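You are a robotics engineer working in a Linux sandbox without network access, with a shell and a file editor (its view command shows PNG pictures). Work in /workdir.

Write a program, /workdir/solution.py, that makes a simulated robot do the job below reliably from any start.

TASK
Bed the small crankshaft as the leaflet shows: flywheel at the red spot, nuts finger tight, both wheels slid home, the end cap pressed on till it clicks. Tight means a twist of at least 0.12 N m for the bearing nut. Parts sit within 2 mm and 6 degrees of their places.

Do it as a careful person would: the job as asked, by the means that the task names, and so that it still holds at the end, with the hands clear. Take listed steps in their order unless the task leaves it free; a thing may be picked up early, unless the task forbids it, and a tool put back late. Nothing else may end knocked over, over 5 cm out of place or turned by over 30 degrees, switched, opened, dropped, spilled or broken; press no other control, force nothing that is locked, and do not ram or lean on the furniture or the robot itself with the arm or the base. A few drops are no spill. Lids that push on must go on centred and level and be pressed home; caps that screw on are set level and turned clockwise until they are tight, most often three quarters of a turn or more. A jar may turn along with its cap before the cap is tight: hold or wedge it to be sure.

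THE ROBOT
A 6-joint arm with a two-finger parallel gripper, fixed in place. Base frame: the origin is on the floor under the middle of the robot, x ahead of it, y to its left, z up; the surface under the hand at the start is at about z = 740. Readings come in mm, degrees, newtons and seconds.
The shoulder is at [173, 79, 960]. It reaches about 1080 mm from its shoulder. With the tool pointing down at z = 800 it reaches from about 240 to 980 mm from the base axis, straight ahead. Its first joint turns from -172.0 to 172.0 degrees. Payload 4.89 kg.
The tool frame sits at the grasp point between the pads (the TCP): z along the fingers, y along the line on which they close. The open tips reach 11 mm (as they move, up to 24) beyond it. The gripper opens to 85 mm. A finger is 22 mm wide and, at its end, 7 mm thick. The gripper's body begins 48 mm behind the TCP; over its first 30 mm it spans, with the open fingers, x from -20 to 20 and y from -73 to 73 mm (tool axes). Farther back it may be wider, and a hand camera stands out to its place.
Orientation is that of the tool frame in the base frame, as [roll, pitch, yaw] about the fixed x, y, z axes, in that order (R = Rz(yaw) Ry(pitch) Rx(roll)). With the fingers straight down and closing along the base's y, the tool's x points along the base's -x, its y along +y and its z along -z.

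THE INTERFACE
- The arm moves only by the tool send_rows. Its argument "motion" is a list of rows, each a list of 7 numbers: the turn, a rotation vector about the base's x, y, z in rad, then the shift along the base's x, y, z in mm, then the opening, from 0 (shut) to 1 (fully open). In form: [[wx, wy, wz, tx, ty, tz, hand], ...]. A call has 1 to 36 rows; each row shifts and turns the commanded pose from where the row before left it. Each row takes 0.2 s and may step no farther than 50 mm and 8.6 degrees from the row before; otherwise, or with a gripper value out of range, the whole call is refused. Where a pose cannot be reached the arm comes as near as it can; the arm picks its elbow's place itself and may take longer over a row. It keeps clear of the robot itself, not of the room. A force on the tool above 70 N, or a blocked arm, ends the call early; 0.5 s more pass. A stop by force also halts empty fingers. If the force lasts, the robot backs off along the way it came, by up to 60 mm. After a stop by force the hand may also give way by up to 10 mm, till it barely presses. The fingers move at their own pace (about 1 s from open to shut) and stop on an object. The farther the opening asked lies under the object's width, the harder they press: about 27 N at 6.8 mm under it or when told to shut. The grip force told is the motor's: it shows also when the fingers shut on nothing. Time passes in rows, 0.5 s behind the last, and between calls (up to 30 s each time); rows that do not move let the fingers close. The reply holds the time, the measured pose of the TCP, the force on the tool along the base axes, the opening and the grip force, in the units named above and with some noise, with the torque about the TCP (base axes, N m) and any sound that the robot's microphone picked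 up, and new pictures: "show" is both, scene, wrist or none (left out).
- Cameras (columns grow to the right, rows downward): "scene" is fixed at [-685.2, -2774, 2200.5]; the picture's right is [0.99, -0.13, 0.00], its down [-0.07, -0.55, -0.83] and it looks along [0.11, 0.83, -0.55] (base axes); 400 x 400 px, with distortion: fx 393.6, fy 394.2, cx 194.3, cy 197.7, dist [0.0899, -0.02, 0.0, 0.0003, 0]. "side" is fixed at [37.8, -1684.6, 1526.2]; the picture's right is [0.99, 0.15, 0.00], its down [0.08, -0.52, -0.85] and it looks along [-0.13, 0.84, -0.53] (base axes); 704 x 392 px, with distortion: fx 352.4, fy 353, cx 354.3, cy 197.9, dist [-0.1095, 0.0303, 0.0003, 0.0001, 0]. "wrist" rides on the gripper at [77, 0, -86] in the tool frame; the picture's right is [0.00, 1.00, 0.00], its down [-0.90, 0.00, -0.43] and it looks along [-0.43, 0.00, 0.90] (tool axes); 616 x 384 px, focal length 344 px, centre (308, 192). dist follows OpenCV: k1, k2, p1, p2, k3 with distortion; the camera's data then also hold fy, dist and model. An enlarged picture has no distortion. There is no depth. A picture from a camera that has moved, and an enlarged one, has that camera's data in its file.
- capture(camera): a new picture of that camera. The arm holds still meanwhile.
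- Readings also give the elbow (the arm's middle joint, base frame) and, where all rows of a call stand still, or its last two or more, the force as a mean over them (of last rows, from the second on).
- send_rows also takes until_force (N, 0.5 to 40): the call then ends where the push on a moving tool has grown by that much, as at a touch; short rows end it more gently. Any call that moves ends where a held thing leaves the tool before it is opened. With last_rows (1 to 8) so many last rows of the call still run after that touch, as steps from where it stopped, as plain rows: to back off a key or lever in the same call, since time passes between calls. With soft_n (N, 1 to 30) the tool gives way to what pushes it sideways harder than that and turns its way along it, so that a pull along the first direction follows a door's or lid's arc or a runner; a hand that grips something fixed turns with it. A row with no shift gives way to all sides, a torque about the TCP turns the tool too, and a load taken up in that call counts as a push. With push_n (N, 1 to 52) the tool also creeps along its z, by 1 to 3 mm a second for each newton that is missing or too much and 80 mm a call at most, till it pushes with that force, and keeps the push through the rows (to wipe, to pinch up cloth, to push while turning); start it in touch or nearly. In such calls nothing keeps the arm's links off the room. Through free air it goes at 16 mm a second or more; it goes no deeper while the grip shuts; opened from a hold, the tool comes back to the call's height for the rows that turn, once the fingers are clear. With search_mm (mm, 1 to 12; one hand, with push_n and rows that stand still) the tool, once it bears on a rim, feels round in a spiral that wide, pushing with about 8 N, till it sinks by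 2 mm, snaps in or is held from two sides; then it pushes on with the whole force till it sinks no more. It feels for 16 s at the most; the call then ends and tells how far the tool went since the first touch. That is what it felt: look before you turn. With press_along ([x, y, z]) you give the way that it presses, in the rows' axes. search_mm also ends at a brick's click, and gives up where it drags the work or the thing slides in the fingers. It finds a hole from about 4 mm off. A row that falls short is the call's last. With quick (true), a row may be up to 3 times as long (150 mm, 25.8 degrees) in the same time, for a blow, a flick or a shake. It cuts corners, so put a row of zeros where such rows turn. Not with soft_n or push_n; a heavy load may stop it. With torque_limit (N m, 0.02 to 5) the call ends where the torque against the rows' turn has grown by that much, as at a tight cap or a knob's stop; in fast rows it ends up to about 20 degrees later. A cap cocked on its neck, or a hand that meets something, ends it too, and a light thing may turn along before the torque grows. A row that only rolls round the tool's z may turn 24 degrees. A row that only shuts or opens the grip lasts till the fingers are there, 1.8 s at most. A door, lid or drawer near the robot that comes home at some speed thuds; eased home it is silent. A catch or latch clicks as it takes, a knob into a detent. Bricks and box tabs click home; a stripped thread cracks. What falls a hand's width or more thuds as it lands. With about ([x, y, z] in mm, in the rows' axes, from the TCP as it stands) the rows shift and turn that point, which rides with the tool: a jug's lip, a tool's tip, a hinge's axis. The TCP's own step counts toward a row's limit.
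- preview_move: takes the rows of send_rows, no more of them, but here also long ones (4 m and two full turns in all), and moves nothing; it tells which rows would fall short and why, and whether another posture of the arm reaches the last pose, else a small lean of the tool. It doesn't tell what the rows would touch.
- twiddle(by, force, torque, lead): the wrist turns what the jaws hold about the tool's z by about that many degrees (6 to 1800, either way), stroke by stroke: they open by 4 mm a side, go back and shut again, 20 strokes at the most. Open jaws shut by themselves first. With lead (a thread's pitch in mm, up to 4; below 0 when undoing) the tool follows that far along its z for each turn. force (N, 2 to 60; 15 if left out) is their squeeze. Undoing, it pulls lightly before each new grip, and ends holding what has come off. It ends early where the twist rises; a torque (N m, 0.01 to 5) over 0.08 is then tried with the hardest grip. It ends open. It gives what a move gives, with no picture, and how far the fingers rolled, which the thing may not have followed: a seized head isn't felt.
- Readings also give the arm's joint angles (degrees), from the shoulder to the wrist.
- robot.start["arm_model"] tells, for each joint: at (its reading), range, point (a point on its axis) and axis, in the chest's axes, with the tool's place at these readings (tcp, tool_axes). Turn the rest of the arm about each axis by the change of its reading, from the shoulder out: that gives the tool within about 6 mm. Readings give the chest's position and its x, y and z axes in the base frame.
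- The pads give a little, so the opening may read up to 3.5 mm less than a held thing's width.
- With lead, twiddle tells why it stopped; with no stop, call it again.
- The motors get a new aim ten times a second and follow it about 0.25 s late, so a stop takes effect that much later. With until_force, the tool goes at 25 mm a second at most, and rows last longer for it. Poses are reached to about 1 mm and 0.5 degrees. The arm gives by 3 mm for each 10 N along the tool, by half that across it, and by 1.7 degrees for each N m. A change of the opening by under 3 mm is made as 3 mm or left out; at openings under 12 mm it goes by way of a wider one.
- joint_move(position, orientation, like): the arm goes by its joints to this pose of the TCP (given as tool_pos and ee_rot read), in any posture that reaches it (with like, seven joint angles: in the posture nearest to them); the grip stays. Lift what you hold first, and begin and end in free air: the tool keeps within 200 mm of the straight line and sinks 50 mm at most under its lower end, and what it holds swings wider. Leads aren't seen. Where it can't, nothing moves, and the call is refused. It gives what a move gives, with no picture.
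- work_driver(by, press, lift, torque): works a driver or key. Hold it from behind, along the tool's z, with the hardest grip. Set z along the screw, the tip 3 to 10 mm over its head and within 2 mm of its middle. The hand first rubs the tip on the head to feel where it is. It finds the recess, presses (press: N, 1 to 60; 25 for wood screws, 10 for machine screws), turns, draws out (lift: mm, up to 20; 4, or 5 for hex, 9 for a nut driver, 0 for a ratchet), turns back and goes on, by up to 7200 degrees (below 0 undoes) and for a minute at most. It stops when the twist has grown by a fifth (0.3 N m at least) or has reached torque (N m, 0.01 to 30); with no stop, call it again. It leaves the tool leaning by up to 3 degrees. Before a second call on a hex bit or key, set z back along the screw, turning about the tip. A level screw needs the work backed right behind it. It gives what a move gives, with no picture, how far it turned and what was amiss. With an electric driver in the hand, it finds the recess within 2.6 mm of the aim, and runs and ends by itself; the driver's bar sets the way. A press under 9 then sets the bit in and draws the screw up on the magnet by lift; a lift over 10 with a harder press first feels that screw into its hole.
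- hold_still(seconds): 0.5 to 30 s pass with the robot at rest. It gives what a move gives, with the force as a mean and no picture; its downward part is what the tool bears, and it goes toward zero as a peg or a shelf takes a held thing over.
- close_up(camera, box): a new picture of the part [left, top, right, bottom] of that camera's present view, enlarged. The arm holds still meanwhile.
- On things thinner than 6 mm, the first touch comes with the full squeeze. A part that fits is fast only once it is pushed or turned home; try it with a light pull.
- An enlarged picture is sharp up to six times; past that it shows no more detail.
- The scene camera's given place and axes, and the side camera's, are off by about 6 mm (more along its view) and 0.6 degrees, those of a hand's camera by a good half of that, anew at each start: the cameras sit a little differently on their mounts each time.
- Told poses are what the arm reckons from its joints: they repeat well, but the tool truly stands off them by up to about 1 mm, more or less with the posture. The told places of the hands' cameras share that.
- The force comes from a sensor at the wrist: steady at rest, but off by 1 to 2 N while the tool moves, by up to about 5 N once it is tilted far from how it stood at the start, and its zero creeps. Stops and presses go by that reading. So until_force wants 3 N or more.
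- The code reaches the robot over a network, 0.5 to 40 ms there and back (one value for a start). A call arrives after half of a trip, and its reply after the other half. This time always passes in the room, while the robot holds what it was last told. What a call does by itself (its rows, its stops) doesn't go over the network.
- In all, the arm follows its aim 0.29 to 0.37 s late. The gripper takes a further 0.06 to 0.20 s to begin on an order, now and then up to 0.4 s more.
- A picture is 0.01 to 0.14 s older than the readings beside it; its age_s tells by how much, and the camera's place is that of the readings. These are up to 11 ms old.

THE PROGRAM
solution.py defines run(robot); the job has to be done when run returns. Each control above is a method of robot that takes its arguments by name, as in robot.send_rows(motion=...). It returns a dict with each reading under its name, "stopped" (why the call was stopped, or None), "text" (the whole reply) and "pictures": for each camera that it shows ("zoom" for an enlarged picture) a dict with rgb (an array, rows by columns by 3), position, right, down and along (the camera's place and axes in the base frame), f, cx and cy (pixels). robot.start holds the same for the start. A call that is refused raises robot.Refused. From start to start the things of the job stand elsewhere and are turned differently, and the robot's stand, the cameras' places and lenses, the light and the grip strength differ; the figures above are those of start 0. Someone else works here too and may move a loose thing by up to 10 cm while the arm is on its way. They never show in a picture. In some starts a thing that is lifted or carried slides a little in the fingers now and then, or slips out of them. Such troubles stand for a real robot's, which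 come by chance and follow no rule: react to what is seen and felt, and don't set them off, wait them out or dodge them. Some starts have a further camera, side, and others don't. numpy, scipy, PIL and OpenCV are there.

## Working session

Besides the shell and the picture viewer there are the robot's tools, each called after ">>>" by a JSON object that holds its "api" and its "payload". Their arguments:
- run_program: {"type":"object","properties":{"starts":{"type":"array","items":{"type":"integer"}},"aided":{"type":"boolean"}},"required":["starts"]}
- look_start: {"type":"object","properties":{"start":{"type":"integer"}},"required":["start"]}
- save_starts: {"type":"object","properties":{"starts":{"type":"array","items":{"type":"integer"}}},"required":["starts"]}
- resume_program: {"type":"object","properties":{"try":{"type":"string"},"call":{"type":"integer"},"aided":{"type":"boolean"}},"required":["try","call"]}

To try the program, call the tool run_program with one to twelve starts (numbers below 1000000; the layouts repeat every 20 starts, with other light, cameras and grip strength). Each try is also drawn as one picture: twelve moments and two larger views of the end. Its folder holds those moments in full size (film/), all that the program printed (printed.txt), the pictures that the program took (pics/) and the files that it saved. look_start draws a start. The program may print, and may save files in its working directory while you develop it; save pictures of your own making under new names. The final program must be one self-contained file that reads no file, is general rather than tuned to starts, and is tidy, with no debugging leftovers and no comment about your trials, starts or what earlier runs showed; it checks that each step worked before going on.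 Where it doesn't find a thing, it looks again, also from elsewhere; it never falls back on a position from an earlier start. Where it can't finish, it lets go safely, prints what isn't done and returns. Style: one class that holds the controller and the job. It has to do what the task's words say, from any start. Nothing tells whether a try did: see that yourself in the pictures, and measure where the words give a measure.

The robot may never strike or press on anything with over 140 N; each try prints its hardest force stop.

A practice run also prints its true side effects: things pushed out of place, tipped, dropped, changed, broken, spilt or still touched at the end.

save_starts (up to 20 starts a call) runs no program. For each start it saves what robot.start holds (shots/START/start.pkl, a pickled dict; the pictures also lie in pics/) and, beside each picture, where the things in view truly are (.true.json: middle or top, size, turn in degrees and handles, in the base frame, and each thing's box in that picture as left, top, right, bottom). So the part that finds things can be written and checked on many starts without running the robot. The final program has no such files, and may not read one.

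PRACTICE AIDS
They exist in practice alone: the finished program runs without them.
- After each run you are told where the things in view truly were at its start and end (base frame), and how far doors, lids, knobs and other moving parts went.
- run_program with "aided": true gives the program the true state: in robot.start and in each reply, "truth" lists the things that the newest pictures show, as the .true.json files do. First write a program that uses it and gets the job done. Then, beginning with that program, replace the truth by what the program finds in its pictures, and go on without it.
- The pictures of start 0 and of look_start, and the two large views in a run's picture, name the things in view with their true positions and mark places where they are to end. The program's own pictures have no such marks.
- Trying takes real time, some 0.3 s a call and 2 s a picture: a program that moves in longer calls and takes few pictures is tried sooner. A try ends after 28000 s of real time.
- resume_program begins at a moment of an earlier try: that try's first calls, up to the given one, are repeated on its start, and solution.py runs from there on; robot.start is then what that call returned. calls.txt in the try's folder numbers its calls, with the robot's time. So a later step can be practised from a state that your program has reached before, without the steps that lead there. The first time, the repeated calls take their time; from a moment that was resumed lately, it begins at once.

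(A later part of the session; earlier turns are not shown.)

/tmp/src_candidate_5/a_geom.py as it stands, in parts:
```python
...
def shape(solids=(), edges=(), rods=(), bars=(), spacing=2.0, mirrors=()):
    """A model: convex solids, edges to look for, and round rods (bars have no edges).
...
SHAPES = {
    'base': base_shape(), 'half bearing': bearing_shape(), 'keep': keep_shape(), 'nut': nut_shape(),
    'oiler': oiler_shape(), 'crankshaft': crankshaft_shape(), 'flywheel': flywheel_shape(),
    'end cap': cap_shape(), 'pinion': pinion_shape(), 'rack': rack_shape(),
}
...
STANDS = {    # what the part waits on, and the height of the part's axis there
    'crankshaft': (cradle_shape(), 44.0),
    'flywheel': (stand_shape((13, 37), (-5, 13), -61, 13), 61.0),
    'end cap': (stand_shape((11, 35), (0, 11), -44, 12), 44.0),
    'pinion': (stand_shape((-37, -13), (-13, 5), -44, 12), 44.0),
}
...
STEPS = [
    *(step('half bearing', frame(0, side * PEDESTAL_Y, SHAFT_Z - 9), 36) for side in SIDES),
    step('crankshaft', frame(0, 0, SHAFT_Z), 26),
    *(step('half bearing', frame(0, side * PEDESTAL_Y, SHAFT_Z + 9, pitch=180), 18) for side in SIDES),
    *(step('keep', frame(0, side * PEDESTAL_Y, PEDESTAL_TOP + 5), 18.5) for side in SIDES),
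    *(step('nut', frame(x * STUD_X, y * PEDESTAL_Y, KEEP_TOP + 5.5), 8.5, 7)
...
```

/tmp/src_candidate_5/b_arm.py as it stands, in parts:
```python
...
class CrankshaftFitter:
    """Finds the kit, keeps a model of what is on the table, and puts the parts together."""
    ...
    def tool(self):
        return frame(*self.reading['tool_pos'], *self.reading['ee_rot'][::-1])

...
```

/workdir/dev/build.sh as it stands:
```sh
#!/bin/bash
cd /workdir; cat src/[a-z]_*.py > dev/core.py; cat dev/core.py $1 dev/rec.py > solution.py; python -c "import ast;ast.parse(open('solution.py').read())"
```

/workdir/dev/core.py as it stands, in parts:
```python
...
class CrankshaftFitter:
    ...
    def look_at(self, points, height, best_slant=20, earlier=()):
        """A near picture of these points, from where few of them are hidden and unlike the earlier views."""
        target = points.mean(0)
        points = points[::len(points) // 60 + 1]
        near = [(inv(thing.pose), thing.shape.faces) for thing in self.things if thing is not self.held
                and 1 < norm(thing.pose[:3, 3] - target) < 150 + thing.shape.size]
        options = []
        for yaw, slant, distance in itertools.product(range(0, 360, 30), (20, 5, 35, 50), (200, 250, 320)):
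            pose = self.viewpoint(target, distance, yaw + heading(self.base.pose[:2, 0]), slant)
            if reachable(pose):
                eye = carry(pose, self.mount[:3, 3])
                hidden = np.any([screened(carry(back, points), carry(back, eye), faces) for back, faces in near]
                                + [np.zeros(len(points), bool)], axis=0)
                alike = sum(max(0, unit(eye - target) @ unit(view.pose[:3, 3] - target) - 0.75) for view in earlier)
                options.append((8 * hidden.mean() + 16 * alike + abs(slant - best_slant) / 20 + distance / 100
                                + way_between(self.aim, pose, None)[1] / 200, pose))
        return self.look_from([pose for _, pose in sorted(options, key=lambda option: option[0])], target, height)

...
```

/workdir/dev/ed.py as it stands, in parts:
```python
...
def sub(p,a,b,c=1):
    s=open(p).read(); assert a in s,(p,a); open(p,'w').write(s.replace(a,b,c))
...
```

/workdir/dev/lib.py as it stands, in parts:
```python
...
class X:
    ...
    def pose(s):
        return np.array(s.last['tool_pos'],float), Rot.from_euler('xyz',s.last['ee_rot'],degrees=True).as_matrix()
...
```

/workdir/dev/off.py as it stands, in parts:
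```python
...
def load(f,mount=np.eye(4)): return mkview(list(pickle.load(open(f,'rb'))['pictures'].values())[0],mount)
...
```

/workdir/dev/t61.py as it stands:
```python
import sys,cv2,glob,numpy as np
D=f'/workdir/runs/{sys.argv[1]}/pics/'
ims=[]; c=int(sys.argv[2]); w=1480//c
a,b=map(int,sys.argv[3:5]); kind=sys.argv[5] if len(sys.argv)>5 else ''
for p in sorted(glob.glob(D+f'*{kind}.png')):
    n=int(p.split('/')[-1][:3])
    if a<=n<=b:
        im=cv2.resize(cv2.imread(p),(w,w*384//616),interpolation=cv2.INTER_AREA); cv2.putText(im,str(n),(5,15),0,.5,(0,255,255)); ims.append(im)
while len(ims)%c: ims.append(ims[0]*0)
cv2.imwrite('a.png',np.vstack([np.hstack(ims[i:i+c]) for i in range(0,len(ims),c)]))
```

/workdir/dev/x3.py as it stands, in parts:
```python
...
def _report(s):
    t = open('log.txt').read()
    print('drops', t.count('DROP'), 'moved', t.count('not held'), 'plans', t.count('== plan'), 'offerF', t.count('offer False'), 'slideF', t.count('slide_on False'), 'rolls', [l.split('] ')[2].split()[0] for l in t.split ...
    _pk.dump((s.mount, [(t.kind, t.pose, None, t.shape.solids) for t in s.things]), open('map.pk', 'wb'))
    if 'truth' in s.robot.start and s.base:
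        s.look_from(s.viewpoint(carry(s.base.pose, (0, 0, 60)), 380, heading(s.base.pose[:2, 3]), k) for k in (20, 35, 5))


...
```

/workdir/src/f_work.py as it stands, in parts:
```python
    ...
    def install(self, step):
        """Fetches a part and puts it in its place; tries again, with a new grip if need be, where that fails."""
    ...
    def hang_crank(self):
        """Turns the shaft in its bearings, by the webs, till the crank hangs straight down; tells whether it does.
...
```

```bash
cd /workdir; sed -n 139,170p src/a_geom.py; sed -n 268,290p src/a_geom.py; sed -n 311,392p src/a_geom.py; sed -n 820,834p src/a_geom.py; ls dev/x*.py | tr '\n' ' '; cat dev/x71.py; cat dev/rec.py
```

```text
def shape(solids=(), edges=(), rods=(), bars=(), spacing=2.0, mirrors=()):
    """A model: convex solids, edges to look for, and round rods (bars have no edges).

    mirrors are shiny faces, each a normal with edges that show only while the face does not mirror the table.
    """
    solids = list(solids)
    for a, b, radius in list(rods) + list(bars):
        axis = int(np.abs(b - a).argmax())
        solids.append(np.vstack([polygon(end, radius, axis, 16)[:, :3] for end in (a, b)]))
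    corners = np.vstack(solids)
    return Bag(solids=solids, rods=list(rods), corners=corners, mirrors=mirrors,
               edges=np.vstack([np.zeros((0, 6)), *edges]),
               faces=[np.unique(ConvexHull(s).equations.round(5), axis=0) for s in solids],
               skin=np.vstack([corners] + [skin(s, spacing) for s in solids]),
               size=norm(corners, axis=1).max())


def screened(points, eye, faces):
    """Which points are hidden from the eye by convex bodies, given by their faces."""
    hidden = np.zeros(len(points), bool)
    for planes in faces:
        height = points @ planes[:, :3].T + planes[:, 3] + 0.45
        rise = (eye - points) @ planes[:, :3].T
        cut = -height / np.where(np.abs(rise) < 1e-9, 1e-9, rise)
        enters = np.where(rise <= -1e-9, cut, 0).max(1).clip(0)
        leaves = np.where(rise > -1e-9, cut, 1).min(1).clip(None, 1)
        hidden |= enters < leaves
    return hidden


# ---------------------------------------------------------------- the kit

def cap_shape():
    """Open towards +y."""
    cone = np.vstack([polygon((0, y, 0), r, 1, 16)[:, :3] for y, r in ((-10, 7.2), (-6, 11))])
    return shape([cone], [ring((0, y, 0), r, 1) for y, r in ((-10, 7.2), (-6, 11), (10, 10.8), (10, 6.5))],
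                 [rod(1, -6, 10, 11)])


def pinion_shape():
    """The hub towards +y. Little weight is given to the toothed rims."""
    edges = [ring((0, y, 0), r, 1) for y, r in ((12, 9.7), (0, 10))]
    edges += [polygon((0, y, 0), r, 1, 24) for y, r in ((12, 5.3), (-12, 5.3), (0, 17.3), (-12, 17.3))]
    return shape(edges=edges, rods=[rod(1, 0, 12, 10), rod(1, -12, 0, 17.6)])


def stand_shape(ys, peg, low, high):
    """A block with a peg, in the frame of the part that hangs on it."""
    corners = list(itertools.product((-25, 25), ys))
    return shape([block((-25, 25), ys, (low, high))],
                 [rectangle((-24.6, 24.6), (ys[0] + 0.4, ys[1] - 0.4), high - 0.4),
                  uprights(corners, low + 8, high - 2)],
                 bars=[rod(1, *peg, 4.5)], spacing=3)


def pillar_shape(points, height):
    """Something unknown that covers these points of the table."""
    corners = np.vstack([points[:, :2] + (dx, dy) for dx in SIDES for dy in SIDES])
    corners = corners[ConvexHull(corners).vertices]
    return shape([np.array([(*c, z) for c in corners for z in (0, height)])], spacing=3 if height < 50 else 12)


def joined(a, b):
    return Bag(edges=np.vstack([a.edges, b.edges]), rods=a.rods + b.rods, faces=a.faces + b.faces,
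               size=max(a.size, b.size), mirrors=())


SHAPES = {
    'base': base_shape(), 'half bearing': bearing_shape(), 'keep': keep_shape(), 'nut': nut_shape(),
    'oiler': oiler_shape(), 'crankshaft': crankshaft_shape(), 'flywheel': flywheel_shape(),
    'end cap': cap_shape(), 'pinion': pinion_shape(), 'rack': rack_shape(),
}
HELD_SHAPES = {**SHAPES, 'nut': nut_shape(0.5)}
WAITING_SHAPES = {**SHAPES, 'crankshaft': crankshaft_shape(any_roll=True)}
STANDS = {    # what the part waits on, and the height of the part's axis there
    'crankshaft': (cradle_shape(), 44.0),
    'flywheel': (stand_shape((13, 37), (-5, 13), -61, 13), 61.0),
    'end cap': (stand_shape((11, 35), (0, 11), -44, 12), 44.0),
    'pinion': (stand_shape((-37, -13), (-13, 5), -44, 12), 44.0),
}
RESTS = {    # how a part can lie: its turn, the height of its middle, and the yaw after which it looks the same
    'half bearing': [(frame(), 9, 180), (frame(pitch=180), 9, 180), (frame(pitch=90), 16.5, 360),
                     (frame(roll=90), 14, 360)],
    'keep': [(frame(), 5, 180), (frame(roll=90), 11, 180)],
    'nut': [(frame(), 5.5, 60), (frame(roll=90) @ frame(yaw=30), 8.5, 360)],
    'oiler': [(frame(), 14, 0), (frame(roll=88), 7.1, 360), (frame(roll=180), 14, 0)],
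    'crankshaft': [(frame(pitch=84.8), 14, 360), (frame(pitch=-84.8), 14, 360)],
    'flywheel': [(frame(), 50, 180), (frame(roll=90), 12, 0)],
    'end cap': [(frame(), 11, 360), (frame(roll=90), 10, 0), (frame(roll=-90), 10, 0)],
    'pinion': [(frame(), 17.5, 360), (frame(roll=90), 12, 0), (frame(roll=-90), 12, 0)],
}


def turns_about(axis, count):
    return [nudge(np.r_[0, 0, 0, axis * 360 * k / count]) for k in range(count)]


def hold(axis, width, face, point=(0, 0, 0), depth=0.0, cost=0.0):
    """A grip: the closing axis, the width, the faces that the pads press on (as the corners of a flat
    box midway between them), a point between the pads, how far the tips go past it, and a cost."""
    spans = [np.linspace(low, high, int((high - low) / 1.5) + 1) for low, high in zip(*face)]
    return Bag(axis=axis, width=width, face=block(*spans), point=point, depth=depth, cost=cost)


def flipped(turns, axis):
    return [flip @ turn for flip in turns_about(axis, 2) for turn in turns]


TWINS = {    # the turns that leave a part as it was
    'half bearing': turns_about(Z, 2), 'keep': flipped(turns_about(Z, 2), X), 'nut': flipped(turns_about(Z, 6), X),
    'oiler': turns_about(Z, 24), 'crankshaft': [frame()], 'flywheel': flipped(turns_about(Y, 24), Z),
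    'end cap': turns_about(Y, 24), 'pinion': turns_about(Y, 24),
}
GRIPS = {
    'half bearing': [hold(Y, 28, ((-16, 0, -9), (16, 0, 9)), depth=depth, cost=cost)
                     for depth, cost in ((6, 0), (2, 0.2), (-2, 0.4))]
    + [hold(X, 33, ((0, 12, -9), (0, 14, 9)), 7 * Y, depth, cost) for depth, cost in ((6, 5), (0, 6))],
    'keep': [hold(Y, 22, ((-35, 0, -5), (35, 0, 5)), x * X, 3) for x in (0, 14, 26)]
    + [hold(X, 78, ((0, -7, -5), (0, 7, 5)), depth=3, cost=6),
       hold(Z, 10, ((-35, -11, 0), (35, 11, 0)), depth=3, cost=2)],
    'nut': [hold(X, 17, ((0, -4.5, -5.5), (0, 4.5, 5.5)), depth=depth, cost=cost) for depth, cost in ((3.5, 0), (0, 2))]
    + [hold(Y, 19.5, ((-3, 0, -5.5), (3, 0, 5.5)), depth=3.5, cost=2.5),
       hold(frame(yaw=75)[:3, 0], 18.5, ((-3, 0, -5.5), (3, 0, 5.5)), depth=3.5, cost=4),
       hold(Z, 11, ((-7, -7, 0), (7, 7, 0)), depth=3.5, cost=3)],
    'oiler': [hold(Y, 15, ((0, 0, -5), (0, 0, 14)), z * Z, 1, z / 4) for z in (0, 6)]
    + [hold(Z, 28, ((-3, -3, 0), (3, 3, 0)), depth=4, cost=5)],
    'crankshaft': [hold(X, 28, ((0, -18, 0), (0, 18, 0)), depth=9),
                   hold(Y, 36, ((-10, 0, -32), (10, 0, -8)), -21 * Z, 8, 3),
                   hold(Z, 48, ((0, -18, -10), (0, 18, -10)), -10 * Z, 9, 2)],
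    'flywheel': [hold(Y, 16, ((-18, 0, 42), (18, 0, 48)), 46 * Z, depth, cost) for depth, cost in ((16, 0), (6, 1))]
    + [hold(X, 24, ((0, 4, 0), (0, 12, 0)), y * Y, cost=3) for y in (5, 9.5, 13, 14.5)],
    'end cap': [hold(X, 22, ((0, -6, 0), (0, 10, 0)), -3 * Y, 7),
                hold(Y, 20, ((-6, 0, -6), (6, 0, 6)), depth=5, cost=4)],
    'pinion': [hold(X, 20, ((0, 0, 0), (0, 12, 0)), 13 * Y, 7), hold(X, 34, ((0, -12, 0), (0, 0, 0)), -2 * Y, 7, 2),
               hold(Y, 24, ((-8, 0, -8), (8, 0, 8)), depth=6, cost=4)],
}
WAYS_ON = {'flywheel': Y, 'end cap': Y, 'pinion': -Y}    # all else goes on downwards
def coarse_to_fine(views, kind, poses, others):
    """The best fit of a part from these rough poses, which are sifted in smaller pictures first."""
    model = SHAPES[kind]
    scale = max(0.6, 20 / model.size)
    small = [shrunk(view, min(1, scale * norm((view.pose - poses[0])[:3, 3]) / view.f)) for view in views]
    rough = [best_fit(small, model, [pose], (4, 4, 4, 8, 8, 8), others, np.array([3, 3, 2, 2]) / scale)
             for _, pose in sweep(small, model, poses, 6 + 0.12 * model.size, 2 / scale, (X, Y, Z))[:40]]
    poses = [thing.pose for thing in sorted(rough, key=lambda thing: -thing.merit)[:10]]
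    best = best_fit(views, model, poses, (2, 2, 2, 4, 4, 4), others, (3, 2, 1.5, 1.2, 0.8, 0.8))
    if best.share < 0.45:
        return best
    level = placed(at_rest(kind, best.pose, 0), best.pose[:3, 3])
    lookalikes = [best.pose @ turn for turn in flipped(turns_about(Y, 18), Z)]
    lookalikes.append(sweep(views, model, [level], 6, 1, (X, Y, Z))[0][1])
    return best_fit(views, model, lookalikes, (1, 1, 1, 8, 8, 8), others, (2, 1.5, 1.2, 0.8, 0.8))
dev/x1.py dev/x2.py dev/x3.py dev/x36.py dev/x4.py dev/x40.py dev/x41.py dev/x42.py dev/x5.py dev/x6.py dev/x70.py dev/x71.py 

_log = open('log.txt', 'w')
import warnings; warnings.simplefilter('ignore')
def _show(T): return np.r_[T[:3,3], Rotation.from_matrix(T[:3,:3]).as_euler('xyz', degrees=True)[::-1]].round(1).tolist()
def _L(s, *a): print(f"[{s.robot._n}]", *a, file=_log, flush=True)
_SH = []; _bf = best_fit; _fit = fit; _FS = []
def best_fit(*a, **k):
    r = _bf(*a, **k); _SH.append(round(float(r.share), 2)); return r
def fit(*a, **k):
    r = _fit(*a, **k); _FS.append(round(float(r), 2)); return r
def _wrap(name):
    f = getattr(CrankshaftFitter, name)
    def g(s, *a, **k):
        before = s.held.in_hand.copy() if s.held else None
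        p0 = a[0].pose.copy() if name == 'still_there' else None
        old = list(s.things); n0 = s.robot._n; h0 = len(_SH); f0 = len(_FS)
        if name == 'install' and a[0] is STEPS[0]: _pk.dump([Bag(**{**vars(v), 'maps': None}) for v in s.first_views], open('first.pk', 'wb'))
        if name in ('install', 'find_again'): _pk.dump({k: v for k, v in s.__dict__.items() if k not in ('robot', 'reading', 'send', 'first_views')}, open(f'state{n0}.pk', 'wb'))
        r = f(s, *a, **k)
        if name in ('base_in', 'calibrate', 'find_upright'): _L(s, 'SH', name, r is not None, sorted(_FS[f0:])[::-1][:3]); return r
        if name in ('still_there', 'inspect', 'see_held', 'play_of_keep'): _L(s, 'SH', name, (a[-1].kind if name in ('still_there', 'inspect') else s.held.kind).replace(' ', '_'), _SH[h0:])
        B = inv(s.base.pose)
        if name == 'plan': _L(s, '== plan', a[0].kind, r and (_show(B @ r[0].part.pose), 'cost %.1f' % r[0].cost, 'in_hand', _show(r[0].in_hand), r[0].opening), 'ASIDE' if r and r[1] else '', 'DICE' if len(a) > 1 else '')
        elif name == 'still_there': _L(s, name, r, _show(inv(p0) @ a[0].pose))
        elif name == 'see_held': _L(s, name, (s.held.in_hand - before)[:3,3].round(1), turn_between(before, s.held.in_hand).round(1), 'w', s.reading['width'])
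        elif name == 'base_in_view': _L(s, name, _show(B @ r)[:4])
        elif name == 'slide_on': _L(s, name, r, 'off', (B[:3,:3] @ (s.tool() - a[1])[:3,3]).round(1), 'F', (B[:3,:3] @ s.reading['ft_force']).round(0), 'calls', s.robot._n - n0, str(s.reading['stopped'])[:50])
        elif name == 'inspect': _L(s, name, r if r is None else 'short %.1f' % r, _show(B @ a[1].pose))
        elif name == 'lose': _L(s, '!! lose', a[0].kind, carry(B, a[1]).round(), 'DROP' if before is not None else 'not held')
        elif name == 'novelties': _L(s, name, [(carry(B, p.mean(0)).round().tolist(), len(p)) for p in r])
        elif name in ('remap', 'map_parts', 'search_space', 'search_table'): _L(s, name, [(t.kind[:4], _show(B @ t.pose)) for t in s.things if not any(t is o for o in old)])
        elif name == 'install': pass
        elif name == 'see_crank': _L(s, name, _show(B @ r[0])[:3], r[1] if r[1] is None else round(r[1], 1), _SH[h0:], [(t['centre'], t['foot_top_z']) for _, _, q in s.robot._log[-1:] for t in q['truth'] if 'crank' in t['name']])
        elif name == 'play_of_keep': _L(s, name, (B[:3,:3] @ r).round(2))
        elif name == 'offer': _L(s, name, r is not None and _show(B @ r))
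        else: _L(s, name, r, str(s.reading['stopped'] or '')[:40], s.heard[-12:], _show(B @ s.tool())[:3])
        return r
    setattr(CrankshaftFitter, name, g)
for _n in 'base_in calibrate find_upright play_of_keep install find_again plan still_there take see_held base_in_view offer slide_on tighten push_home press_cap inspect put_aside set_down map_parts search_space search_table novelties lose see_crank'.split():
    if hasattr(CrankshaftFitter, _n): _wrap(_n)


def _report(s):
    t = open('log.txt').read()
    print('drops', t.count('DROP'), 'moved', t.count('not held'), 'plans', t.count('== plan'), 'offerF', t.count('offer False'), 'slideF', t.count('slide_on False'), 'rolls', [l.split('] ')[2].split()[0] for l in t.splitlines() if 'see_crank' in l])
    _pk.dump((s.mount, [(t.kind, t.pose, None, t.shape.solids) for t in s.things]), open('map.pk', 'wb'))
    if 'truth' in s.robot.start and s.base:
        s.look_from(s.viewpoint(carry(s.base.pose, (0, 0, 60)), 380, heading(s.base.pose[:2, 3]), k) for k in (20, 35, 5))


def run(robot):
    s = CrankshaftFitter(robot)
    try: s.work()
    finally: _report(s)


def run(robot):
    s = CrankshaftFitter(robot); rng = np.random.default_rng(int(robot.start['pictures']['wrist']['rgb'].sum()))
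    s.get_ready()
    try:
        for kind in ('flywheel', 'crankshaft', 'pinion', 'end cap'):
            step = next(e for e in STEPS if e.kind == kind)
            s.fetch(step)
            tree = KDTree(s.cloud(s.base.pose[:3, 3], 900)[:, :2])
            def n(p): return sum(in_picture(v, project(v, p[None]))[0] and not pick_pixels(silhouette(v, v.hand, 2.5), project(v, p[None]))[0] for v in s.first_views)
            spots = [p for p in s.free_spots if tree.query(p[:2])[0] > (85 if kind != 'crankshaft' else 105) and 330 < norm((p - SHOULDER)[:2]) < 700 and -240 < carry(inv(s.base.pose), p)[0] and abs(carry(inv(s.base.pose), p)[1]) < 470 and n(p) == 1]
            if not spots: print(kind, 'no spot'); s.set_down(); s.astray = None; s.find_again(step, s.base.pose[:3, 3], True); print([_show(inv(s.base.pose) @ p.pose)[:3] for p in s.loose(kind)]); continue
            spot = spots[rng.integers(len(spots))]
            tool = moved(s.aim, spot - carry(s.aim, s.held.in_hand[:3, 3])); tool = moved(tool, Z * (s.table + 25 - lowest(tool, s.bulk())))
            s.travel(s.raised(s.aim, s.table + 150)); s.travel(tool)
            if s.held:
                part = s.held; s.held = None; s.set_opening(85); s.lose(part, s.base.pose[:3, 3]); s.shift(60 * Z)
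            n0 = robot._n; s.astray = None
            s.find_again(step, s.base.pose[:3, 3], True)
            print(kind, carry(inv(s.base.pose), spot).round(), [_show(inv(s.base.pose) @ p.pose)[:3] for p in s.loose(kind)], 'calls', robot._n - n0)
            if s.lacks(kind): break
    finally: _report(s)


# ---- development recorder
import pickle as _pk, io as _io, traceback as _tb
class _Rec:
    def __init__(s, robot):
        s._r = robot; s.start = robot.start; s.Refused = robot.Refused; s._f = open('rec.pkl', 'wb'); s._n = 0; s._log = []
        s._dump('start', {}, robot.start)
    def _dump(s, name, kw, r):
        r = dict(r); s._log.append((name, kw, {'truth': r.get('truth', [])}))
        r['pictures'] = {k: {**p, 'rgb': cv2.imencode('.png', p['rgb'])[1].tobytes()} for k, p in (r.get('pictures') or {}).items() if k in ('wrist', 'zoom')}
        _pk.dump((name, kw, r), s._f); s._f.flush()
    def __getattr__(s, name):
        def call(**kw):
            r = getattr(s._r, name)(**kw); s._n += 1; s._dump(name, kw, r); return r
        return call
_run = run
def run(robot):
    try: _run(_Rec(robot))
    except Exception: print('CRASH', _tb.format_exc()[-1500:])
```

```bash
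cd /workdir; cat src/b_arm.py
```

```text
def camera_pose(shot):
    pose = frame(*shot['position'])
    pose[:3, :3] = Rotation.from_matrix(np.transpose([shot['right'], shot['down'], shot['along']])).as_matrix()
    return pose


# ---------------------------------------------------------------- the job

class CrankshaftFitter:
    """Finds the kit, keeps a model of what is on the table, and puts the parts together."""

    def __init__(self, robot):
        self.robot = robot
        self.reading = robot.start
        self.aim = self.tool()                   # the pose that the arm was last told
        self.opening = min(85.0, self.reading['width'])
        self.start_shot = robot.start['pictures']['wrist']
        self.told_mount = inv(self.aim) @ camera_pose(self.start_shot)
        self.mount = self.told_mount             # the camera's pose in the tool frame
        self.table = TABLE_Z
        self.table_tint = None
        self.base = None
        self.things = []
        self.free_spots = []
        self.first_views = []                    # pictures of the table before anything was taken
        self.first_parts = []                    # and the parts as they lay then
        self.held = None
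        self.astray = None                       # where to seek a part that is not where it was
        self.failed = []                         # tool poses at which a grip has failed
        self.heard = ''

    # ---- moving

    def tool(self):
        return frame(*self.reading['tool_pos'], *self.reading['ee_rot'][::-1])

    def send(self, rows, **options):
        """Runs the rows; gives the reason if they were cut short."""
        for first in range(0, len(rows), 36):
            self.reading = self.robot.send_rows(motion=rows[first:first + 36], **options)
            self.heard += str(self.reading.get('heard') or '')
            if self.reading['stopped']:
                break
        return self.reading['stopped']

    def move(self, goal, step=40.0, settle=0, **options):
        """Goes straight to a pose; tells whether nothing stopped the arm."""
        distance, angle = way_between(self.aim, goal, None)
        poses = [self.aim] + way_between(self.aim, goal, int(max(distance / step, angle / 8)) + 1) + [goal] * settle
        stopped = self.send([[*np.radians(turn_between(a, b)).tolist(), *(b - a)[:3, 3].tolist(), self.opening / 85]
                             for a, b in zip(poses, poses[1:])], **options)
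        short = norm((self.tool() - goal)[:3, 3]) > 12
        self.aim = self.tool() if stopped or short else goal
        self.mind_the_grip(poses[0])
        return not (stopped or short)

    def mind_the_grip(self, since):
        """Notes if the part in the hand has slipped out on the way from that pose."""
        if self.held and self.reading['width'] < self.held.width - 5:
            print(f'The {self.held.kind} slipped out of the fingers and has to be found again.')
            gone = (self.tool() - since)[:3, 3]
            self.lose(self.held, self.tool()[:3, 3] - gone * min(0.5, 60 / max(norm(gone), 1)))

    def lose(self, part, point):
        self.forget(part)
        self.held, self.astray = None, point

    def reach(self, goal, within=1.4, step=40.0):
        """Goes to a pose through free air, and takes up what the arm falls short of it on average."""
        arrived = self.move(goal, step, settle=2)
        for count in (1, 2, 3):
            askew, off = norm(turn_between(goal, self.tool())) > 1, (self.tool() - goal)[:3, 3]
            if not arrived or not askew and norm(off) < within:
                break
            self.aim = self.tool() if askew else moved(goal, off / count)
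            arrived = self.move(goal, settle=2)
        return arrived

    def shift(self, by, **options):
        return self.move(moved(self.aim, by), **options)

    def set_opening(self, opening):
        self.opening = float(np.clip(opening, 0, 85))
        self.send([[0.0] * 6 + [self.opening / 85]])

    def cloud(self, around, radius, skip=()):
        """Points on everything near a place, thinned out away from it."""
        points = np.vstack([np.zeros((0, 3))] + [
            carry(thing.pose, thing.shape.skin) for thing in self.things
            if thing is not self.held and not any(thing is other for other in skip)
            and norm((thing.pose[:3, 3] - around)[:2]) < radius + thing.shape.size])
        points = points[norm((points - around)[:, :2], axis=1) < radius]
        grain = np.array([1, 5, 12])[np.digitize(norm(points - around, axis=1), (55, 170))]
        return points[np.unique(np.c_[np.round(points / grain[:, None]), grain], axis=0, return_index=True)[1]]

    def room(self, tool, boxes, cloud):
        """The least gap between these boxes of the hand and the cloud or the table."""
        return min(lowest(tool, boxes) - self.table, arm_gap(tool, boxes, cloud, self.table))

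    def bulk(self):
        """The boxes that the hand and what it holds take up."""
        if not self.held:
            return hand_boxes(self.opening)
        return np.vstack([hand_boxes(self.held.width), box_round(self.held, self.held.in_hand)])

    def travel(self, goal):
        """Goes to a pose over the top of whatever is in the way."""
        middle, boxes = (self.aim + goal)[:3, 3] / 2, self.bulk()
        distance, angle = way_between(self.aim, goal, None)
        cloud = self.cloud(middle, distance / 2 + 350)
        wanted = min(18.0, self.room(self.aim, boxes, cloud) - 1, self.room(goal, boxes, cloud) - 1)
        for height in [None, *np.arange(min(self.aim[2, 3], goal[2, 3]), self.table + 420, 20)]:
            ends = [end if height is None else self.raised(end, height) for end in (self.aim, goal)]
            way = way_between(*ends, int(max(distance / 14, angle / 6)) + 1)
            if all(self.room(pose, boxes, cloud) > (wanted if distance < 40 else 18) for pose in way):
                break
        for pose in (*ends, goal):
            if max(way_between(self.aim, pose, None)) > 0.05:
                last = max(way_between(pose, goal, None)) <= 0.05
                if not (self.reach if last else self.move)(pose) and self.reading['stopped']:
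                    self.shift(40 * Z)
                    return False
        return norm((self.tool() - goal)[:3, 3]) < 5

    def raised(self, tool, height):
        """The pose lifted to that height, and drawn in if the arm would not reach it there."""
        tool = moved(tool, Z * max(0, height - tool[2, 3]))
        inward = -unit((tool[:3, 3] - SHOULDER) * (1, 1, 0))
        while height > 0 and posture(tool).spare < 4 and norm(tool[:2, 3]) > 600:
            tool = moved(tool, 4 * inward)
        return tool

    # ---- looking

    def view_of(self, shot):
        tool = placed(camera_pose(shot) @ inv(self.told_mount), self.tool()[:3, 3])
        return Bag(image=cv2.GaussianBlur(np.float32(shot['rgb']), (0, 0), 0.7), maps=None, tool=tool,
                   pose=tool @ self.mount, f=shot['f'], centre=np.array([shot['cx'], shot['cy']]),
                   hand=hand_things(tool, self.reading['width']))

    def picture(self, target=None, height=None):
        """A wrist picture; with a target, enlarged to show so many mm from top to bottom round it."""
        if target is None:
            return self.view_of(self.robot.capture(camera='wrist')['pictures']['wrist'])
        lens = self.start_shot
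        size = np.array(lens['rgb'].shape[1::-1])
        seen = carry(inv(self.tool() @ self.mount), target)
        span = size * np.clip(height * lens['f'] / seen[2] / size[1], 0.25, 1)
        corner = (lens['f'] * seen[:2] / seen[2] + (lens['cx'], lens['cy']) - span / 2).clip(0, size - span)
        box = np.rint(np.r_[corner, corner + span]).astype(int).tolist()
        return self.view_of(self.robot.close_up(camera='wrist', box=box)['pictures']['zoom'])

    def viewpoint(self, target, distance, yaw, slant, above=10.0):
        """The tool pose that sees the target at a slant from upright, so far above the picture's middle."""
        tool = frame(yaw=yaw, pitch=CAMERA_TILT - above - slant) @ DOWN
        eye = target + distance * frame(yaw=yaw, pitch=-slant)[:3, 2]
        return placed(tool, eye - tool[:3, :3] @ self.mount[:3, 3])

    def look_from(self, poses, target=None, height=None):
        """Takes a picture from the first of these poses that the arm can get to."""
        for pose in poses:
            if reachable(pose) and self.room(pose, self.bulk(), self.cloud(pose[:3, 3], 280)) > 15:
                if self.travel(pose):
                    return self.picture(target, height)
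        return None

    # ---- finding the base

    def green_patch(self, view):
        """The middle of the largest green patch, if that is large enough for the base."""
        labels, count = ndimage.label(ndimage.binary_opening(tints(view.image)[..., 2] > 0.11, iterations=2))
        if not count:
            return None
        rows, columns = np.nonzero(labels == np.bincount(labels.ravel())[1:].argmax() + 1)
        points = on_level(view, np.c_[columns, rows], self.table + 30)
        area = (norm(points - view.pose[:3, 3], axis=1) ** 2).sum() / view.f ** 2
        return np.median(points, axis=0) if area > 4000 and norm(points.mean(0)[:2]) < 1000 else None

    def find_base(self):
        self.move(self.raised(self.aim, self.table + 400))
        for bearing in (0, -35, 35, -70, 70, -105, 105):
            self.move(frame(yaw=bearing) @ frame(480, 0, self.table + 450) @ DOWN, settle=2)
            middle = self.green_patch(self.picture())
            for _ in range(2 if middle is not None else 0):
                view = self.look_from(self.viewpoint(middle, 390, heading(middle), slant) for slant in (10, 20, 0, 30))
                middle = view and self.green_patch(view)
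                if middle is None:
                    break
                base = self.base_in(view, middle)
                if base:
                    return base
        raise RuntimeError('the base was not found')

    def base_in(self, view, middle):
        poses = [frame(*middle[:2], self.table, yaw) for yaw in range(0, 180, 3)]
        pose = sweep([view], SHAPES['base'], poses, 28, 2)[0][1]
        ends = [pose, pose @ frame(yaw=180)]
        greenness = [pick_pixels(tints(view.image)[..., 2], project(view, carry(end, RED_SPOT))) for end in ends]
        base = Bag(kind='base', shape=SHAPES['base'], pose=ends[int(np.argmin(greenness))], fitted=False, stand=None)
        share = fit([view], base, (5, 5, 5, 0, 0, 3), reaches=(5, 4, 3, 2, 2))
        return base if share > 0.55 and min(greenness) < -0.15 else None

    def calibrate(self):
        """Fits the base's pose and the camera's mount together, from all round the base and from the pads.

        The pictures of the whole table serve for a second fit: they show the base far off their
        middle, which fixes the camera's roll.
        """
        yaw, target = heading(self.base.pose[:2, 0]), carry(self.base.pose, (0, 0, 60))
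        yaw = heading(target) + wrap(yaw - heading(target), 180)
        self.set_opening(60)
        views = []
        for turn, slant, distance in ((0, 20, 300), (-90, 20, 250), (0, 45, 280), (90, 20, 250), (40, 0, 240)):
            poses = (self.viewpoint(target, distance, yaw + turn * share, slant * share, 5)
                     for share in (1, 0.8, 0.6, 0.4))
            views.append(self.look_from(poses, target, 190))
        pads = self.picture(carry(self.tool(), (11, 0, 3)), 62)
        anchors = [(pads, Bag(shape=pad_shape(self.reading['width']), pose=pads.tool))]
        views = [view for view in views if view]

        def fits(views, spread, first_reaches):
            share = fit(views, self.base, spread, reaches=(*first_reaches, 4, 3, 2, 2, 1.5, 1.2, 1, 0.8, 0.6),
                        anchors=anchors)
            self.mount, self.table = inv(pads.tool) @ pads.pose, self.base.pose[2, 3]
            return share > 0.6

        if not fits(views, (10, 10, 10, 0, 0, 5), (8, 6)):
            return False
        self.first_views = self.survey_views()
        return fits(views + self.first_views, (3, 3, 3, 0, 0, 1), (5,))

    def survey_views(self):
        """Pictures of the whole table round the base."""
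        self.set_opening(85)
        yaw = heading(self.base.pose[:2, 0])
        yaw = heading(self.base.pose[:2, 3]) + wrap(yaw - heading(self.base.pose[:2, 3]), 180)
        views = []
        for row, x in enumerate((-210, 0, 210)):
            for y in (-280, 0, 280)[::1 - 2 * (row % 2)]:
                target = carry(placed(frame(yaw=yaw), self.base.pose[:3, 3]), (x, y, 0))
                views.append(self.look_from(self.viewpoint(target, 410 / np.cos(np.radians(slant)), yaw, slant)
                                            for slant in (0, 8, -8, 16, -16, 24, -24, 32)))
        return [view for view in views if view]
```

```bash
cd /workdir; for f in x4 x5 x6 x40 x41 x42; do echo "== $f"; sed -n '/^def _report/,$p' dev/$f.py | tail -n +14 | cut -c1-220 | head -30; done; bash dev/build.sh dev/x3.py; wc -l solution.py
```

```text
== x4
== x5
== x6
== x40
== x41
== x42
2058 solution.py
```

>>> {"api": "run_program", "payload": {"starts": [343]}}

```text
start 343: the program ran to its end; ended at 1700 s after 660 calls; force stops 0; side effects: none; picture: runs/049_start343/film.png
truly, at the start (base frame, mm): 
truly, at the end (base frame, mm): small crankshaft middle [639.0, 224.0, 805.0], turned 48.0 degrees; half bearing middle [672.0, 191.0, 806.0], turned 135.0 degrees; half bearing middle [601.0, 262.0, 824.0], turned -45.0 degrees; bearing keep middle [672.0, 191.0, 838.0], turned -135.0 degrees; wick oiler middle [601.0, 261.0, 848.0], turned -135.0 degrees; half bearing middle [601.0, 262.0, 806.0], turned -45.0 degrees; half bearing middle [672.0, 190.0, 824.0], turned -45.0 degrees; bearing keep middle [601.0, 261.0, 838.0], turned -135.0 degrees; wick oiler middle [671.0, 191.0, 848.0], turned -177.0 degrees; flywheel middle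 [694.0, 169.0, 814.0], turned 53.0 degrees; road pinion middle [580.0, 282.0, 814.0], turned 45.0 degrees; bearing nut middle [582.0, 243.0, 848.0], turned -147.0 degrees; bearing nut middle [620.0, 281.0, 848.0], turned -80.0 degrees; bearing nut middle [653.0, 172.0, 848.0], turned 161.0 degrees; bearing nut middle [691.0, 210.0, 848.0], turned -88.0 degrees; leaflet middle [838.0, 498.0, 873.0], turned -49.0 degrees
The end cap slipped out of the fingers and has to be found again.
The pinion slipped out of the fingers and has to be found again.
The crankshaft is bedded, with all parts on.
drops 2 moved 1 plans 23 offerF 2 slideF 1 rolls ['10.1', '2.7', '6.5', '0.1']
```

```bash
cd /workdir; cp /tmp/final_candidate_6.py solution.py; for f in x4 x5 x6 x40; do echo "== $f"; cut -c1-200 dev/$f.py | tail -22; done; ls runs/049_start343/*.pk*; grep -n -E 'lose|plan end cap|plan pinion|search_|novel' runs/049_start343/log.txt | cut -c1-220 | tail -32; sed -n 496,512p runs/048_start343/calls.txt
```

```text
== x4


def run(robot):
    s = CrankshaftFitter(robot); rng = np.random.default_rng(1); out = []
    s.move(frame(520, 0, 1000) @ DOWN, settle=2)
    while len(out) < 450:
        r, b, z, lean, az, yaw = rng.uniform([270, -55, 762, 0, 0, -180], [1000 if len(out) % 3 == 0 else 520, 55, 930, 62, 360, 180])
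        T = nudge(np.r_[r*np.cos(np.radians(b)), r*np.sin(np.radians(b)), z, lean*np.cos(np.radians(az)), lean*np.sin(np.radians(az)), 0]) @ frame(yaw=yaw) @ DOWN
        if posture(T)[1] < -25 or abs(posture(T)[2]) > 160: continue
        P = [s.aim] + way_between(s.aim, T, 10)
        rows = [[*np.radians(turn_between(a, c)).tolist(), *(c - a)[:3, 3].tolist(), 1.0] for a, c in zip(P, P[1:])]
        r = robot.preview_move(motion=rows); out.append((T, r['text']))
    _pk.dump(out, open('prev.pk', 'wb'))
== x5
            size = SHAPES[step.kind].size; pts = c + np.random.default_rng(0).normal(size=(60, 3)) * size / 3 * (1, 1, .3); pts -= pts.mean(0) - c
            views, near = [], []
            for slant in (15, 40, 40):
                v = s.look_at(pts, max(70, 2.8 * size), slant, views)
                if v: views.append(v); near.append(robot._n)
            _pk.dump(dict(kind=step.kind, point=point, truth=t, calls=calls, near=near, mount=s.mount, tint=s.table_tint, first=first, old=old_parts,
                          things=s.things), open(f'case{n0}.pk', 'wb'))
            print(step.kind, carry(inv(s.base.pose), c).round().tolist(), t['tilt'], [z - 740 for z in t['foot_top_z']], end='; ')
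            s.add_pillar('unknown', c + polygon((0, 0, 0), 0.85 * size, 2, 12)[:, :3], t['foot_top_z'][1] - 740)
        except RuntimeError as e: print(e)
    first = [i for i, (n, _, _) in enumerate(robot._log) if n == 'capture'][-len(s.first_views):]
    old_parts = [(t.kind, t.pose.copy()) for t in s.things if t.kind in TWINS]
    try:
        if seed % 2:
            for k in (0, 1): s.install(STEPS[k])
            order = (2, 13, 14, 15, 3, 4, 5, 6, 7, 11)
        else:
            for k in (0, 1, 2, 3, 5): s.install(STEPS[k])
            order = (13, 14, 15, 4, 6, 7, 8, 9, 11, 12)
        for k in order: drop(STEPS[k])
    except RuntimeError as e: print(e)
    robot._log.clear()
== x6
    def dsend(rows, **o):
        if s.held and left[0] is not None and not o:
            k = left[0]; left[0] -= len(rows)
            if k < len(rows):
                w = min(85, s.held.width + 14) / 85; left[0] = None; k = max(k, 0)
                rows = rows[:k] + [r[:6] + [w] for r in rows[k:k + 3]] + [[0.0] * 6 + [w]] * 3
                send(rows, **o); send([[0.0] * 6 + [0.0]]); return 'dropped'
        elif s.held: left[0] = None
        return send(rows, **o)
    def dtake(s, grip):
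        if due[0]: left[0] = int(rng.integers(2, 15)); due[0] = False
        return take(s, grip)
    def dinstall(s, step):
        due[0] = rng.random() < _KINDS[step.kind]; left[0] = None
        try: install(s, step)
        except RuntimeError as e:
            print('FAIL', robot._n, e); _L(s, 'FAIL', e)
            if step.kind in ('crankshaft', 'half bearing', 'keep'): raise
            s.set_down()
    s.send = dsend; CrankshaftFitter.take = dtake; CrankshaftFitter.install = dinstall
    try: s.work()
    finally: _report(s)
== x40
exec(open('/workdir/dev/x3.py').read())
def run(robot):
    s = CrankshaftFitter.__new__(CrankshaftFitter)
    s.__dict__.update(_pk.load(open('/workdir/runs/032_start160/state558.pk', 'rb')))
    s.robot, s.reading = robot, robot.start
    s.first_views = _pk.load(open('/workdir/runs/032_start160/first.pk', 'rb'))
    s.aim = s.tool(); s.astray = carry(s.base.pose, (25, 90, 19))
    s.install(STEPS[12]); print('done')
runs/049_start343/first.pk
runs/049_start343/map.pk
runs/049_start343/rec.pkl
runs/049_start343/state110.pk
runs/049_start343/state153.pk
runs/049_start343/state175.pk
runs/049_start343/state198.pk
runs/049_start343/state221.pk
runs/049_start343/state242.pk
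runs/049_start343/state268.pk
runs/049_start343/state291.pk
runs/049_start343/state316.pk
runs/049_start343/state344.pk
runs/049_start343/state377.pk
runs/049_start343/state399.pk
runs/049_start343/state427.pk
runs/049_start343/state438.pk
runs/049_start343/state529.pk
runs/049_start343/state540.pk
runs/049_start343/state592.pk
runs/049_start343/state62.pk
runs/049_start343/state86.pk
204:[470] search_space []
205:[470] search_space []
206:[470] search_space []
208:[470] search_table [('end ', [16.9, -137.9, 9.8, 103.9, -0.7, 88.5])]
209:[470] search_space []
210:[470] search_space []
212:[470] == plan end cap ([16.9, -137.9, 9.8, 103.9, -0.7, 88.5], 'cost 1.2', 'in_hand', [0.1, 0.1, 17.3, 164.9, -6.2, -88.3], 34) ASIDE 
219:[486] == plan end cap ([-188.0, -56.0, 10.0, -179.9, 0.0, 90.0], 'cost 4.6', 'in_hand', [-0.2, -0.0, 22.6, -67.8, -20.7, -49.1], 34) ASIDE 
226:[503] == plan end cap ([-188.0, -56.0, 11.0, 0.1, -0.0, -0.0], 'cost 0.9', 'in_hand', [3.0, 0.0, 17.2, 90.0, 0.0, 172.5], 34)  
230:[506] == plan end cap ([-184.2, -53.0, 11.2, 0.9, -0.0, -0.0], 'cost 0.9', 'in_hand', [3.0, -0.0, 17.2, 90.0, 0.0, 172.5], 34)  
243:[529] == plan pinion ([129.1, 324.4, 44.3, 1.1, -0.0, -0.0], 'cost 1.9', 'in_hand', [-13.0, 0.0, 16.9, 90.0, 0.0, 180.0], 32)  
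247:[539] !! lose pinion [ 28. 191. 141.] DROP
249:[559] novelties [([-43.0, -63.0, 29.0], 29), ([-24.0, 4.0, 53.0], 1350), ([9.0, 132.0, 25.0], 589), ([103.0, 4.0, 35.0], 199)]
250:[569] search_space [('pini', [9.3, 130.7, 10.9, -49.0, -2.1, -91.4])]
251:[569] search_space []
252:[569] search_space []
253:[569] search_space []
255:[569] search_table [('pini', [9.3, 130.7, 10.9, -49.0, -2.1, -91.4])]
256:[569] search_space []
257:[569] search_space []
259:[569] == plan pinion ([9.3, 130.7, 10.9, -49.0, -2.1, -91.4], 'cost 6.8', 'in_hand', [-0.4, -0.0, 21.3, 126.4, -28.5, 123.0], 46) ASIDE 
266:[589] == plan pinion ([-188.0, -32.0, 17.5, 45.1, 0.0, -0.0], 'cost 1.6', 'in_hand', [-13.0, 0.0, 16.9, 90.0, 0.0, 180.0], 32)  
269:[592] !! lose pinion [-188.  -32.   17.] not held
271:[612] novelties [([-196.0, -23.0, 16.0], 414), ([-199.0, -37.0, 55.0], 16), ([-44.0, -61.0, 28.0], 29), ([-25.0, 2.0, 53.0], 1371), ([104.0, 11.0, 34.0], 155)]
272:[619] search_space [('pini', [-196.7, -22.2, 14.2, -128.8, 10.8, -149.6])]
273:[619] search_space []
274:[619] search_space []
275:[619] search_space []
277:[619] search_table [('pini', [-196.7, -22.2, 14.2, -128.8, 10.8, -149.6])]
278:[619] search_space []
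279:[619] search_space []
281:[619] == plan pinion ([-196.7, -22.2, 14.2, -128.8, 10.8, -149.6], 'cost 4.4', 'in_hand', [2.0, -0.0, 15.9, -90.0, -15.0, -0.2], 46)  
496 1486.1 s send_rows
497 1487.4 s send_rows
498 1487.4 s close_up
499 1489.2 s send_rows
500 1491.1 s send_rows
501 1492.6 s send_rows
502 1492.6 s close_up
503 1493.9 s send_rows
504 1496.3 s send_rows
505 1497.8 s send_rows
506 1499.0 s send_rows
507 1500.2 s send_rows
508 1501.3 s send_rows
509 1503.4 s send_rows
510 1507.3 s send_rows
511 1507.3 s capture
512 1510.0 s send_rows
```

```bash
cd /workdir/dev; python - <<'E'
exec(open('ed.py').read())
sub(D,"""        near = [(inv(thing.pose), thing.shape.faces) for thing in self.things if thing is not self.held
                and 1 < norm(thing.pose[:3, 3] - target) < 150 + thing.shape.size]
""","""        known = [thing for thing in self.things if thing is not self.held and thing.kind != 'unknown']
        near = [(inv(thing.pose), thing.shape.faces) for thing in known
                if 1 < norm(thing.pose[:3, 3] - target) < 150 + thing.shape.size]
""")
E
cp x3.py x80.py; cat >> x80.py <<'E'


def run(robot):
    s = CrankshaftFitter.__new__(CrankshaftFitter)
    s.__dict__.update(_pk.load(open('/workdir/runs/049_start343/state438.pk', 'rb')))
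    s.robot, s.reading = robot, robot.start
    s.first_views = _pk.load(open('/workdir/runs/049_start343/first.pk', 'rb'))
    for t in s.things:
        if t.kind in SHAPES: t.shape = SHAPES[t.kind]
        if t.kind == 'stand':
            t.shape = next(v[0] for v in STANDS.values() if v[0].corners.shape == t.shape.corners.shape and np.allclose(v[0].corners, t.shape.corners))
    s.aim = s.tool(); s.opening = s.reading['width']; s.astray = s.tool()[:3, 3]
    try:
        for step in STEPS[-2:]: s.install(step)
        print('done', s.hang_crank())
    finally: _report(s)
E
cd ..; bash dev/build.sh dev/x80.py; grep -n "STEPS = \[" -A12 src/a_geom.py
```

```text
406:STEPS = [
407-    *(step('half bearing', frame(0, side * PEDESTAL_Y, SHAFT_Z - 9), 36) for side in SIDES),
408-    step('crankshaft', frame(0, 0, SHAFT_Z), 26),
409-    *(step('half bearing', frame(0, side * PEDESTAL_Y, SHAFT_Z + 9, pitch=180), 18) for side in SIDES),
410-    *(step('keep', frame(0, side * PEDESTAL_Y, PEDESTAL_TOP + 5), 18.5) for side in SIDES),
411-    *(step('nut', frame(x * STUD_X, y * PEDESTAL_Y, KEEP_TOP + 5.5), 8.5, 7)
412-      for x, y in ((-1, -1), (1, 1), (1, -1), (-1, 1))),
413-    *(step('oiler', frame(0, side * PEDESTAL_Y, KEEP_TOP + 5), 9) for side in SIDES),
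414-    step('flywheel', frame(0, -80, SHAFT_Z), 36, 10),
415-    step('end cap', frame(0, -103, SHAFT_Z), 11),
416-    step('pinion', frame(0, 80, SHAFT_Z), 30),
417-]
418-COUNTS = Counter(each.kind for each in STEPS)
```

>>> {"api": "resume_program", "payload": {"try": "048_start343", "call": 508}}

```text
start 343: the program ran to its end; ended at 1909 s after 201 calls; force stops 0; side effects: none; picture: runs/050_start343/film.png
truly, at the start (base frame, mm): 
truly, at the end (base frame, mm): small crankshaft middle [639.0, 223.0, 805.0], turned -136.0 degrees; half bearing middle [672.0, 191.0, 806.0], turned 135.0 degrees; half bearing middle [601.0, 262.0, 824.0], turned -45.0 degrees; bearing keep middle [672.0, 191.0, 838.0], turned -135.0 degrees; wick oiler middle [601.0, 261.0, 848.0], turned -135.0 degrees; half bearing middle [601.0, 262.0, 806.0], turned -45.0 degrees; half bearing middle [672.0, 190.0, 824.0], turned -45.0 degrees; bearing keep middle [601.0, 261.0, 838.0], turned -135.0 degrees; wick oiler middle [672.0, 191.0, 848.0], turned -177.0 degrees; flywheel middle [694.0, 170.0, 814.0], turned -150.0 degrees; road pinion middle [581.0, 282.0, 814.0], turned -134.0 degrees; bearing nut middle [582.0, 243.0, 848.0], turned -148.0 degrees; bearing nut middle [620.0, 281.0, 848.0], turned -80.0 degrees; bearing nut middle [653.0, 172.0, 848.0], turned 161.0 degrees; bearing nut middle [691.0, 210.0, 848.0], turned -88.0 degrees; end cap middle [710.0, 153.0, 815.0], turned 45.0 degrees
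The end cap slipped out of the fingers and has to be found again.
The end cap slipped out of the fingers and has to be found again.
done True
drops 2 moved 0 plans 7 offerF 1 slideF 0 rolls ['2.9']
```

```bash
cd /workdir; cp /tmp/final_candidate_6.py solution.py; grep -E 'lose|plan |search_table|novel|offer F' runs/050_start343/log.txt | cut -c1-200; cd dev; python t61.py 050_start343 6 0 999 zoom; cp a.png b.png; python - <<'E'
import cv2,numpy as np,glob
pick={340:(581,606),341:(515,539),342:(500,523),344:(550,572),345:(510,535,538,543),346:(517,541),347:(520,545,547,549,621),348:(645,672),349:(513,535)}
ims=[]
for s,ns in pick.items():
    for n in ns:
        im=cv2.resize(cv2.imread(f'/workdir/runs/048_start{s}/pics/{n}_zoom.png'),(308,192),interpolation=cv2.INTER_AREA); cv2.putText(im,f"{s}:{n}",(5,15),0,.5,(0,255,255)); ims.append(im)
while len(ims)%5: ims.append(ims[0]*0)
cv2.imwrite('a.png',np.vstack([np.hstack(ims[i:i+5]) for i in range(0,len(ims),5)]))
E
```

```text
[20] novelties [([-44.0, -63.0, 29.0], 30), ([-25.0, 1.0, 53.0], 1396), ([-14.0, -200.0, 81.0], 60), ([5.0, -206.0, 105.0], 22), ([104.0, 10.0, 30.0], 172), ([100.0, -5.0, 107.0], 15), ([130.0, -216.0
[27] search_table [('end ', [133.5, -213.3, 9.5, 116.3, 0.0, -90.5])]
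[27] == plan end cap ([133.5, -213.3, 9.5, 116.3, 0.0, -90.5], 'cost 4.3', 'in_hand', [7.6, 0.0, 20.8, -30.2, -6.3, 93.6], 34) ASIDE 
[36] !! lose end cap [ 117. -233.   50.] DROP
[56] novelties [([-44.0, -62.0, 28.0], 31), ([-25.0, 2.0, 54.0], 1417), ([104.0, 5.0, 37.0], 171), ([104.0, -40.0, 21.0], 11), ([126.0, -219.0, 18.0], 355)]
[64] search_table [('end ', [127.4, -219.9, 10.7, 167.3, 22.9, -0.7])]
[64] == plan end cap ([127.4, -219.9, 10.7, 167.3, 22.9, -0.7], 'cost 3.9', 'in_hand', [0.3, 0.3, 19.5, -98.2, -29.0, -163.5], 34) ASIDE 
[79] == plan end cap ([-188.0, -56.0, 11.0, -134.9, -0.0, 0.0], 'cost 0.8', 'in_hand', [-3.0, 0.0, 17.2, -90.0, 0.0, 172.5], 34)  
[88] !! lose end cap [-158.  -68.  163.] DROP
[89] offer False
[109] novelties [([-99.0, -83.0, 17.0], 326), ([-43.0, -63.0, 27.0], 33), ([-25.0, 2.0, 54.0], 1425), ([-17.0, -202.0, 82.0], 24), ([102.0, 5.0, 33.0], 240), ([415.0, -239.0, 26.0], 10)]
[118] search_table [('end ', [-98.4, -84.1, 8.2, -175.5, 0.1, 91.4])]
[118] == plan end cap ([-98.4, -84.1, 8.2, -175.5, 0.1, 91.4], 'cost 0.4', 'in_hand', [0.0, 0.1, 17.5, 0.0, -0.1, -90.0], 34) ASIDE 
[134] == plan end cap ([-188.0, -56.0, 10.0, -29.9, -0.0, 90.0], 'cost 4.6', 'in_hand', [-0.2, 0.0, 22.6, 140.8, 37.8, -116.6], 34) ASIDE 
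[149] == plan end cap ([-188.0, -56.0, 11.0, 45.1, 0.0, -0.0], 'cost 0.8', 'in_hand', [3.0, 0.0, 17.2, 90.0, 0.0, 172.5], 34)  
[172] == plan pinion ([129.1, 324.4, 44.3, 1.1, -0.0, -0.0], 'cost 1.9', 'in_hand', [-13.0, 0.0, 16.9, 90.0, 0.0, 180.0], 32)  
```

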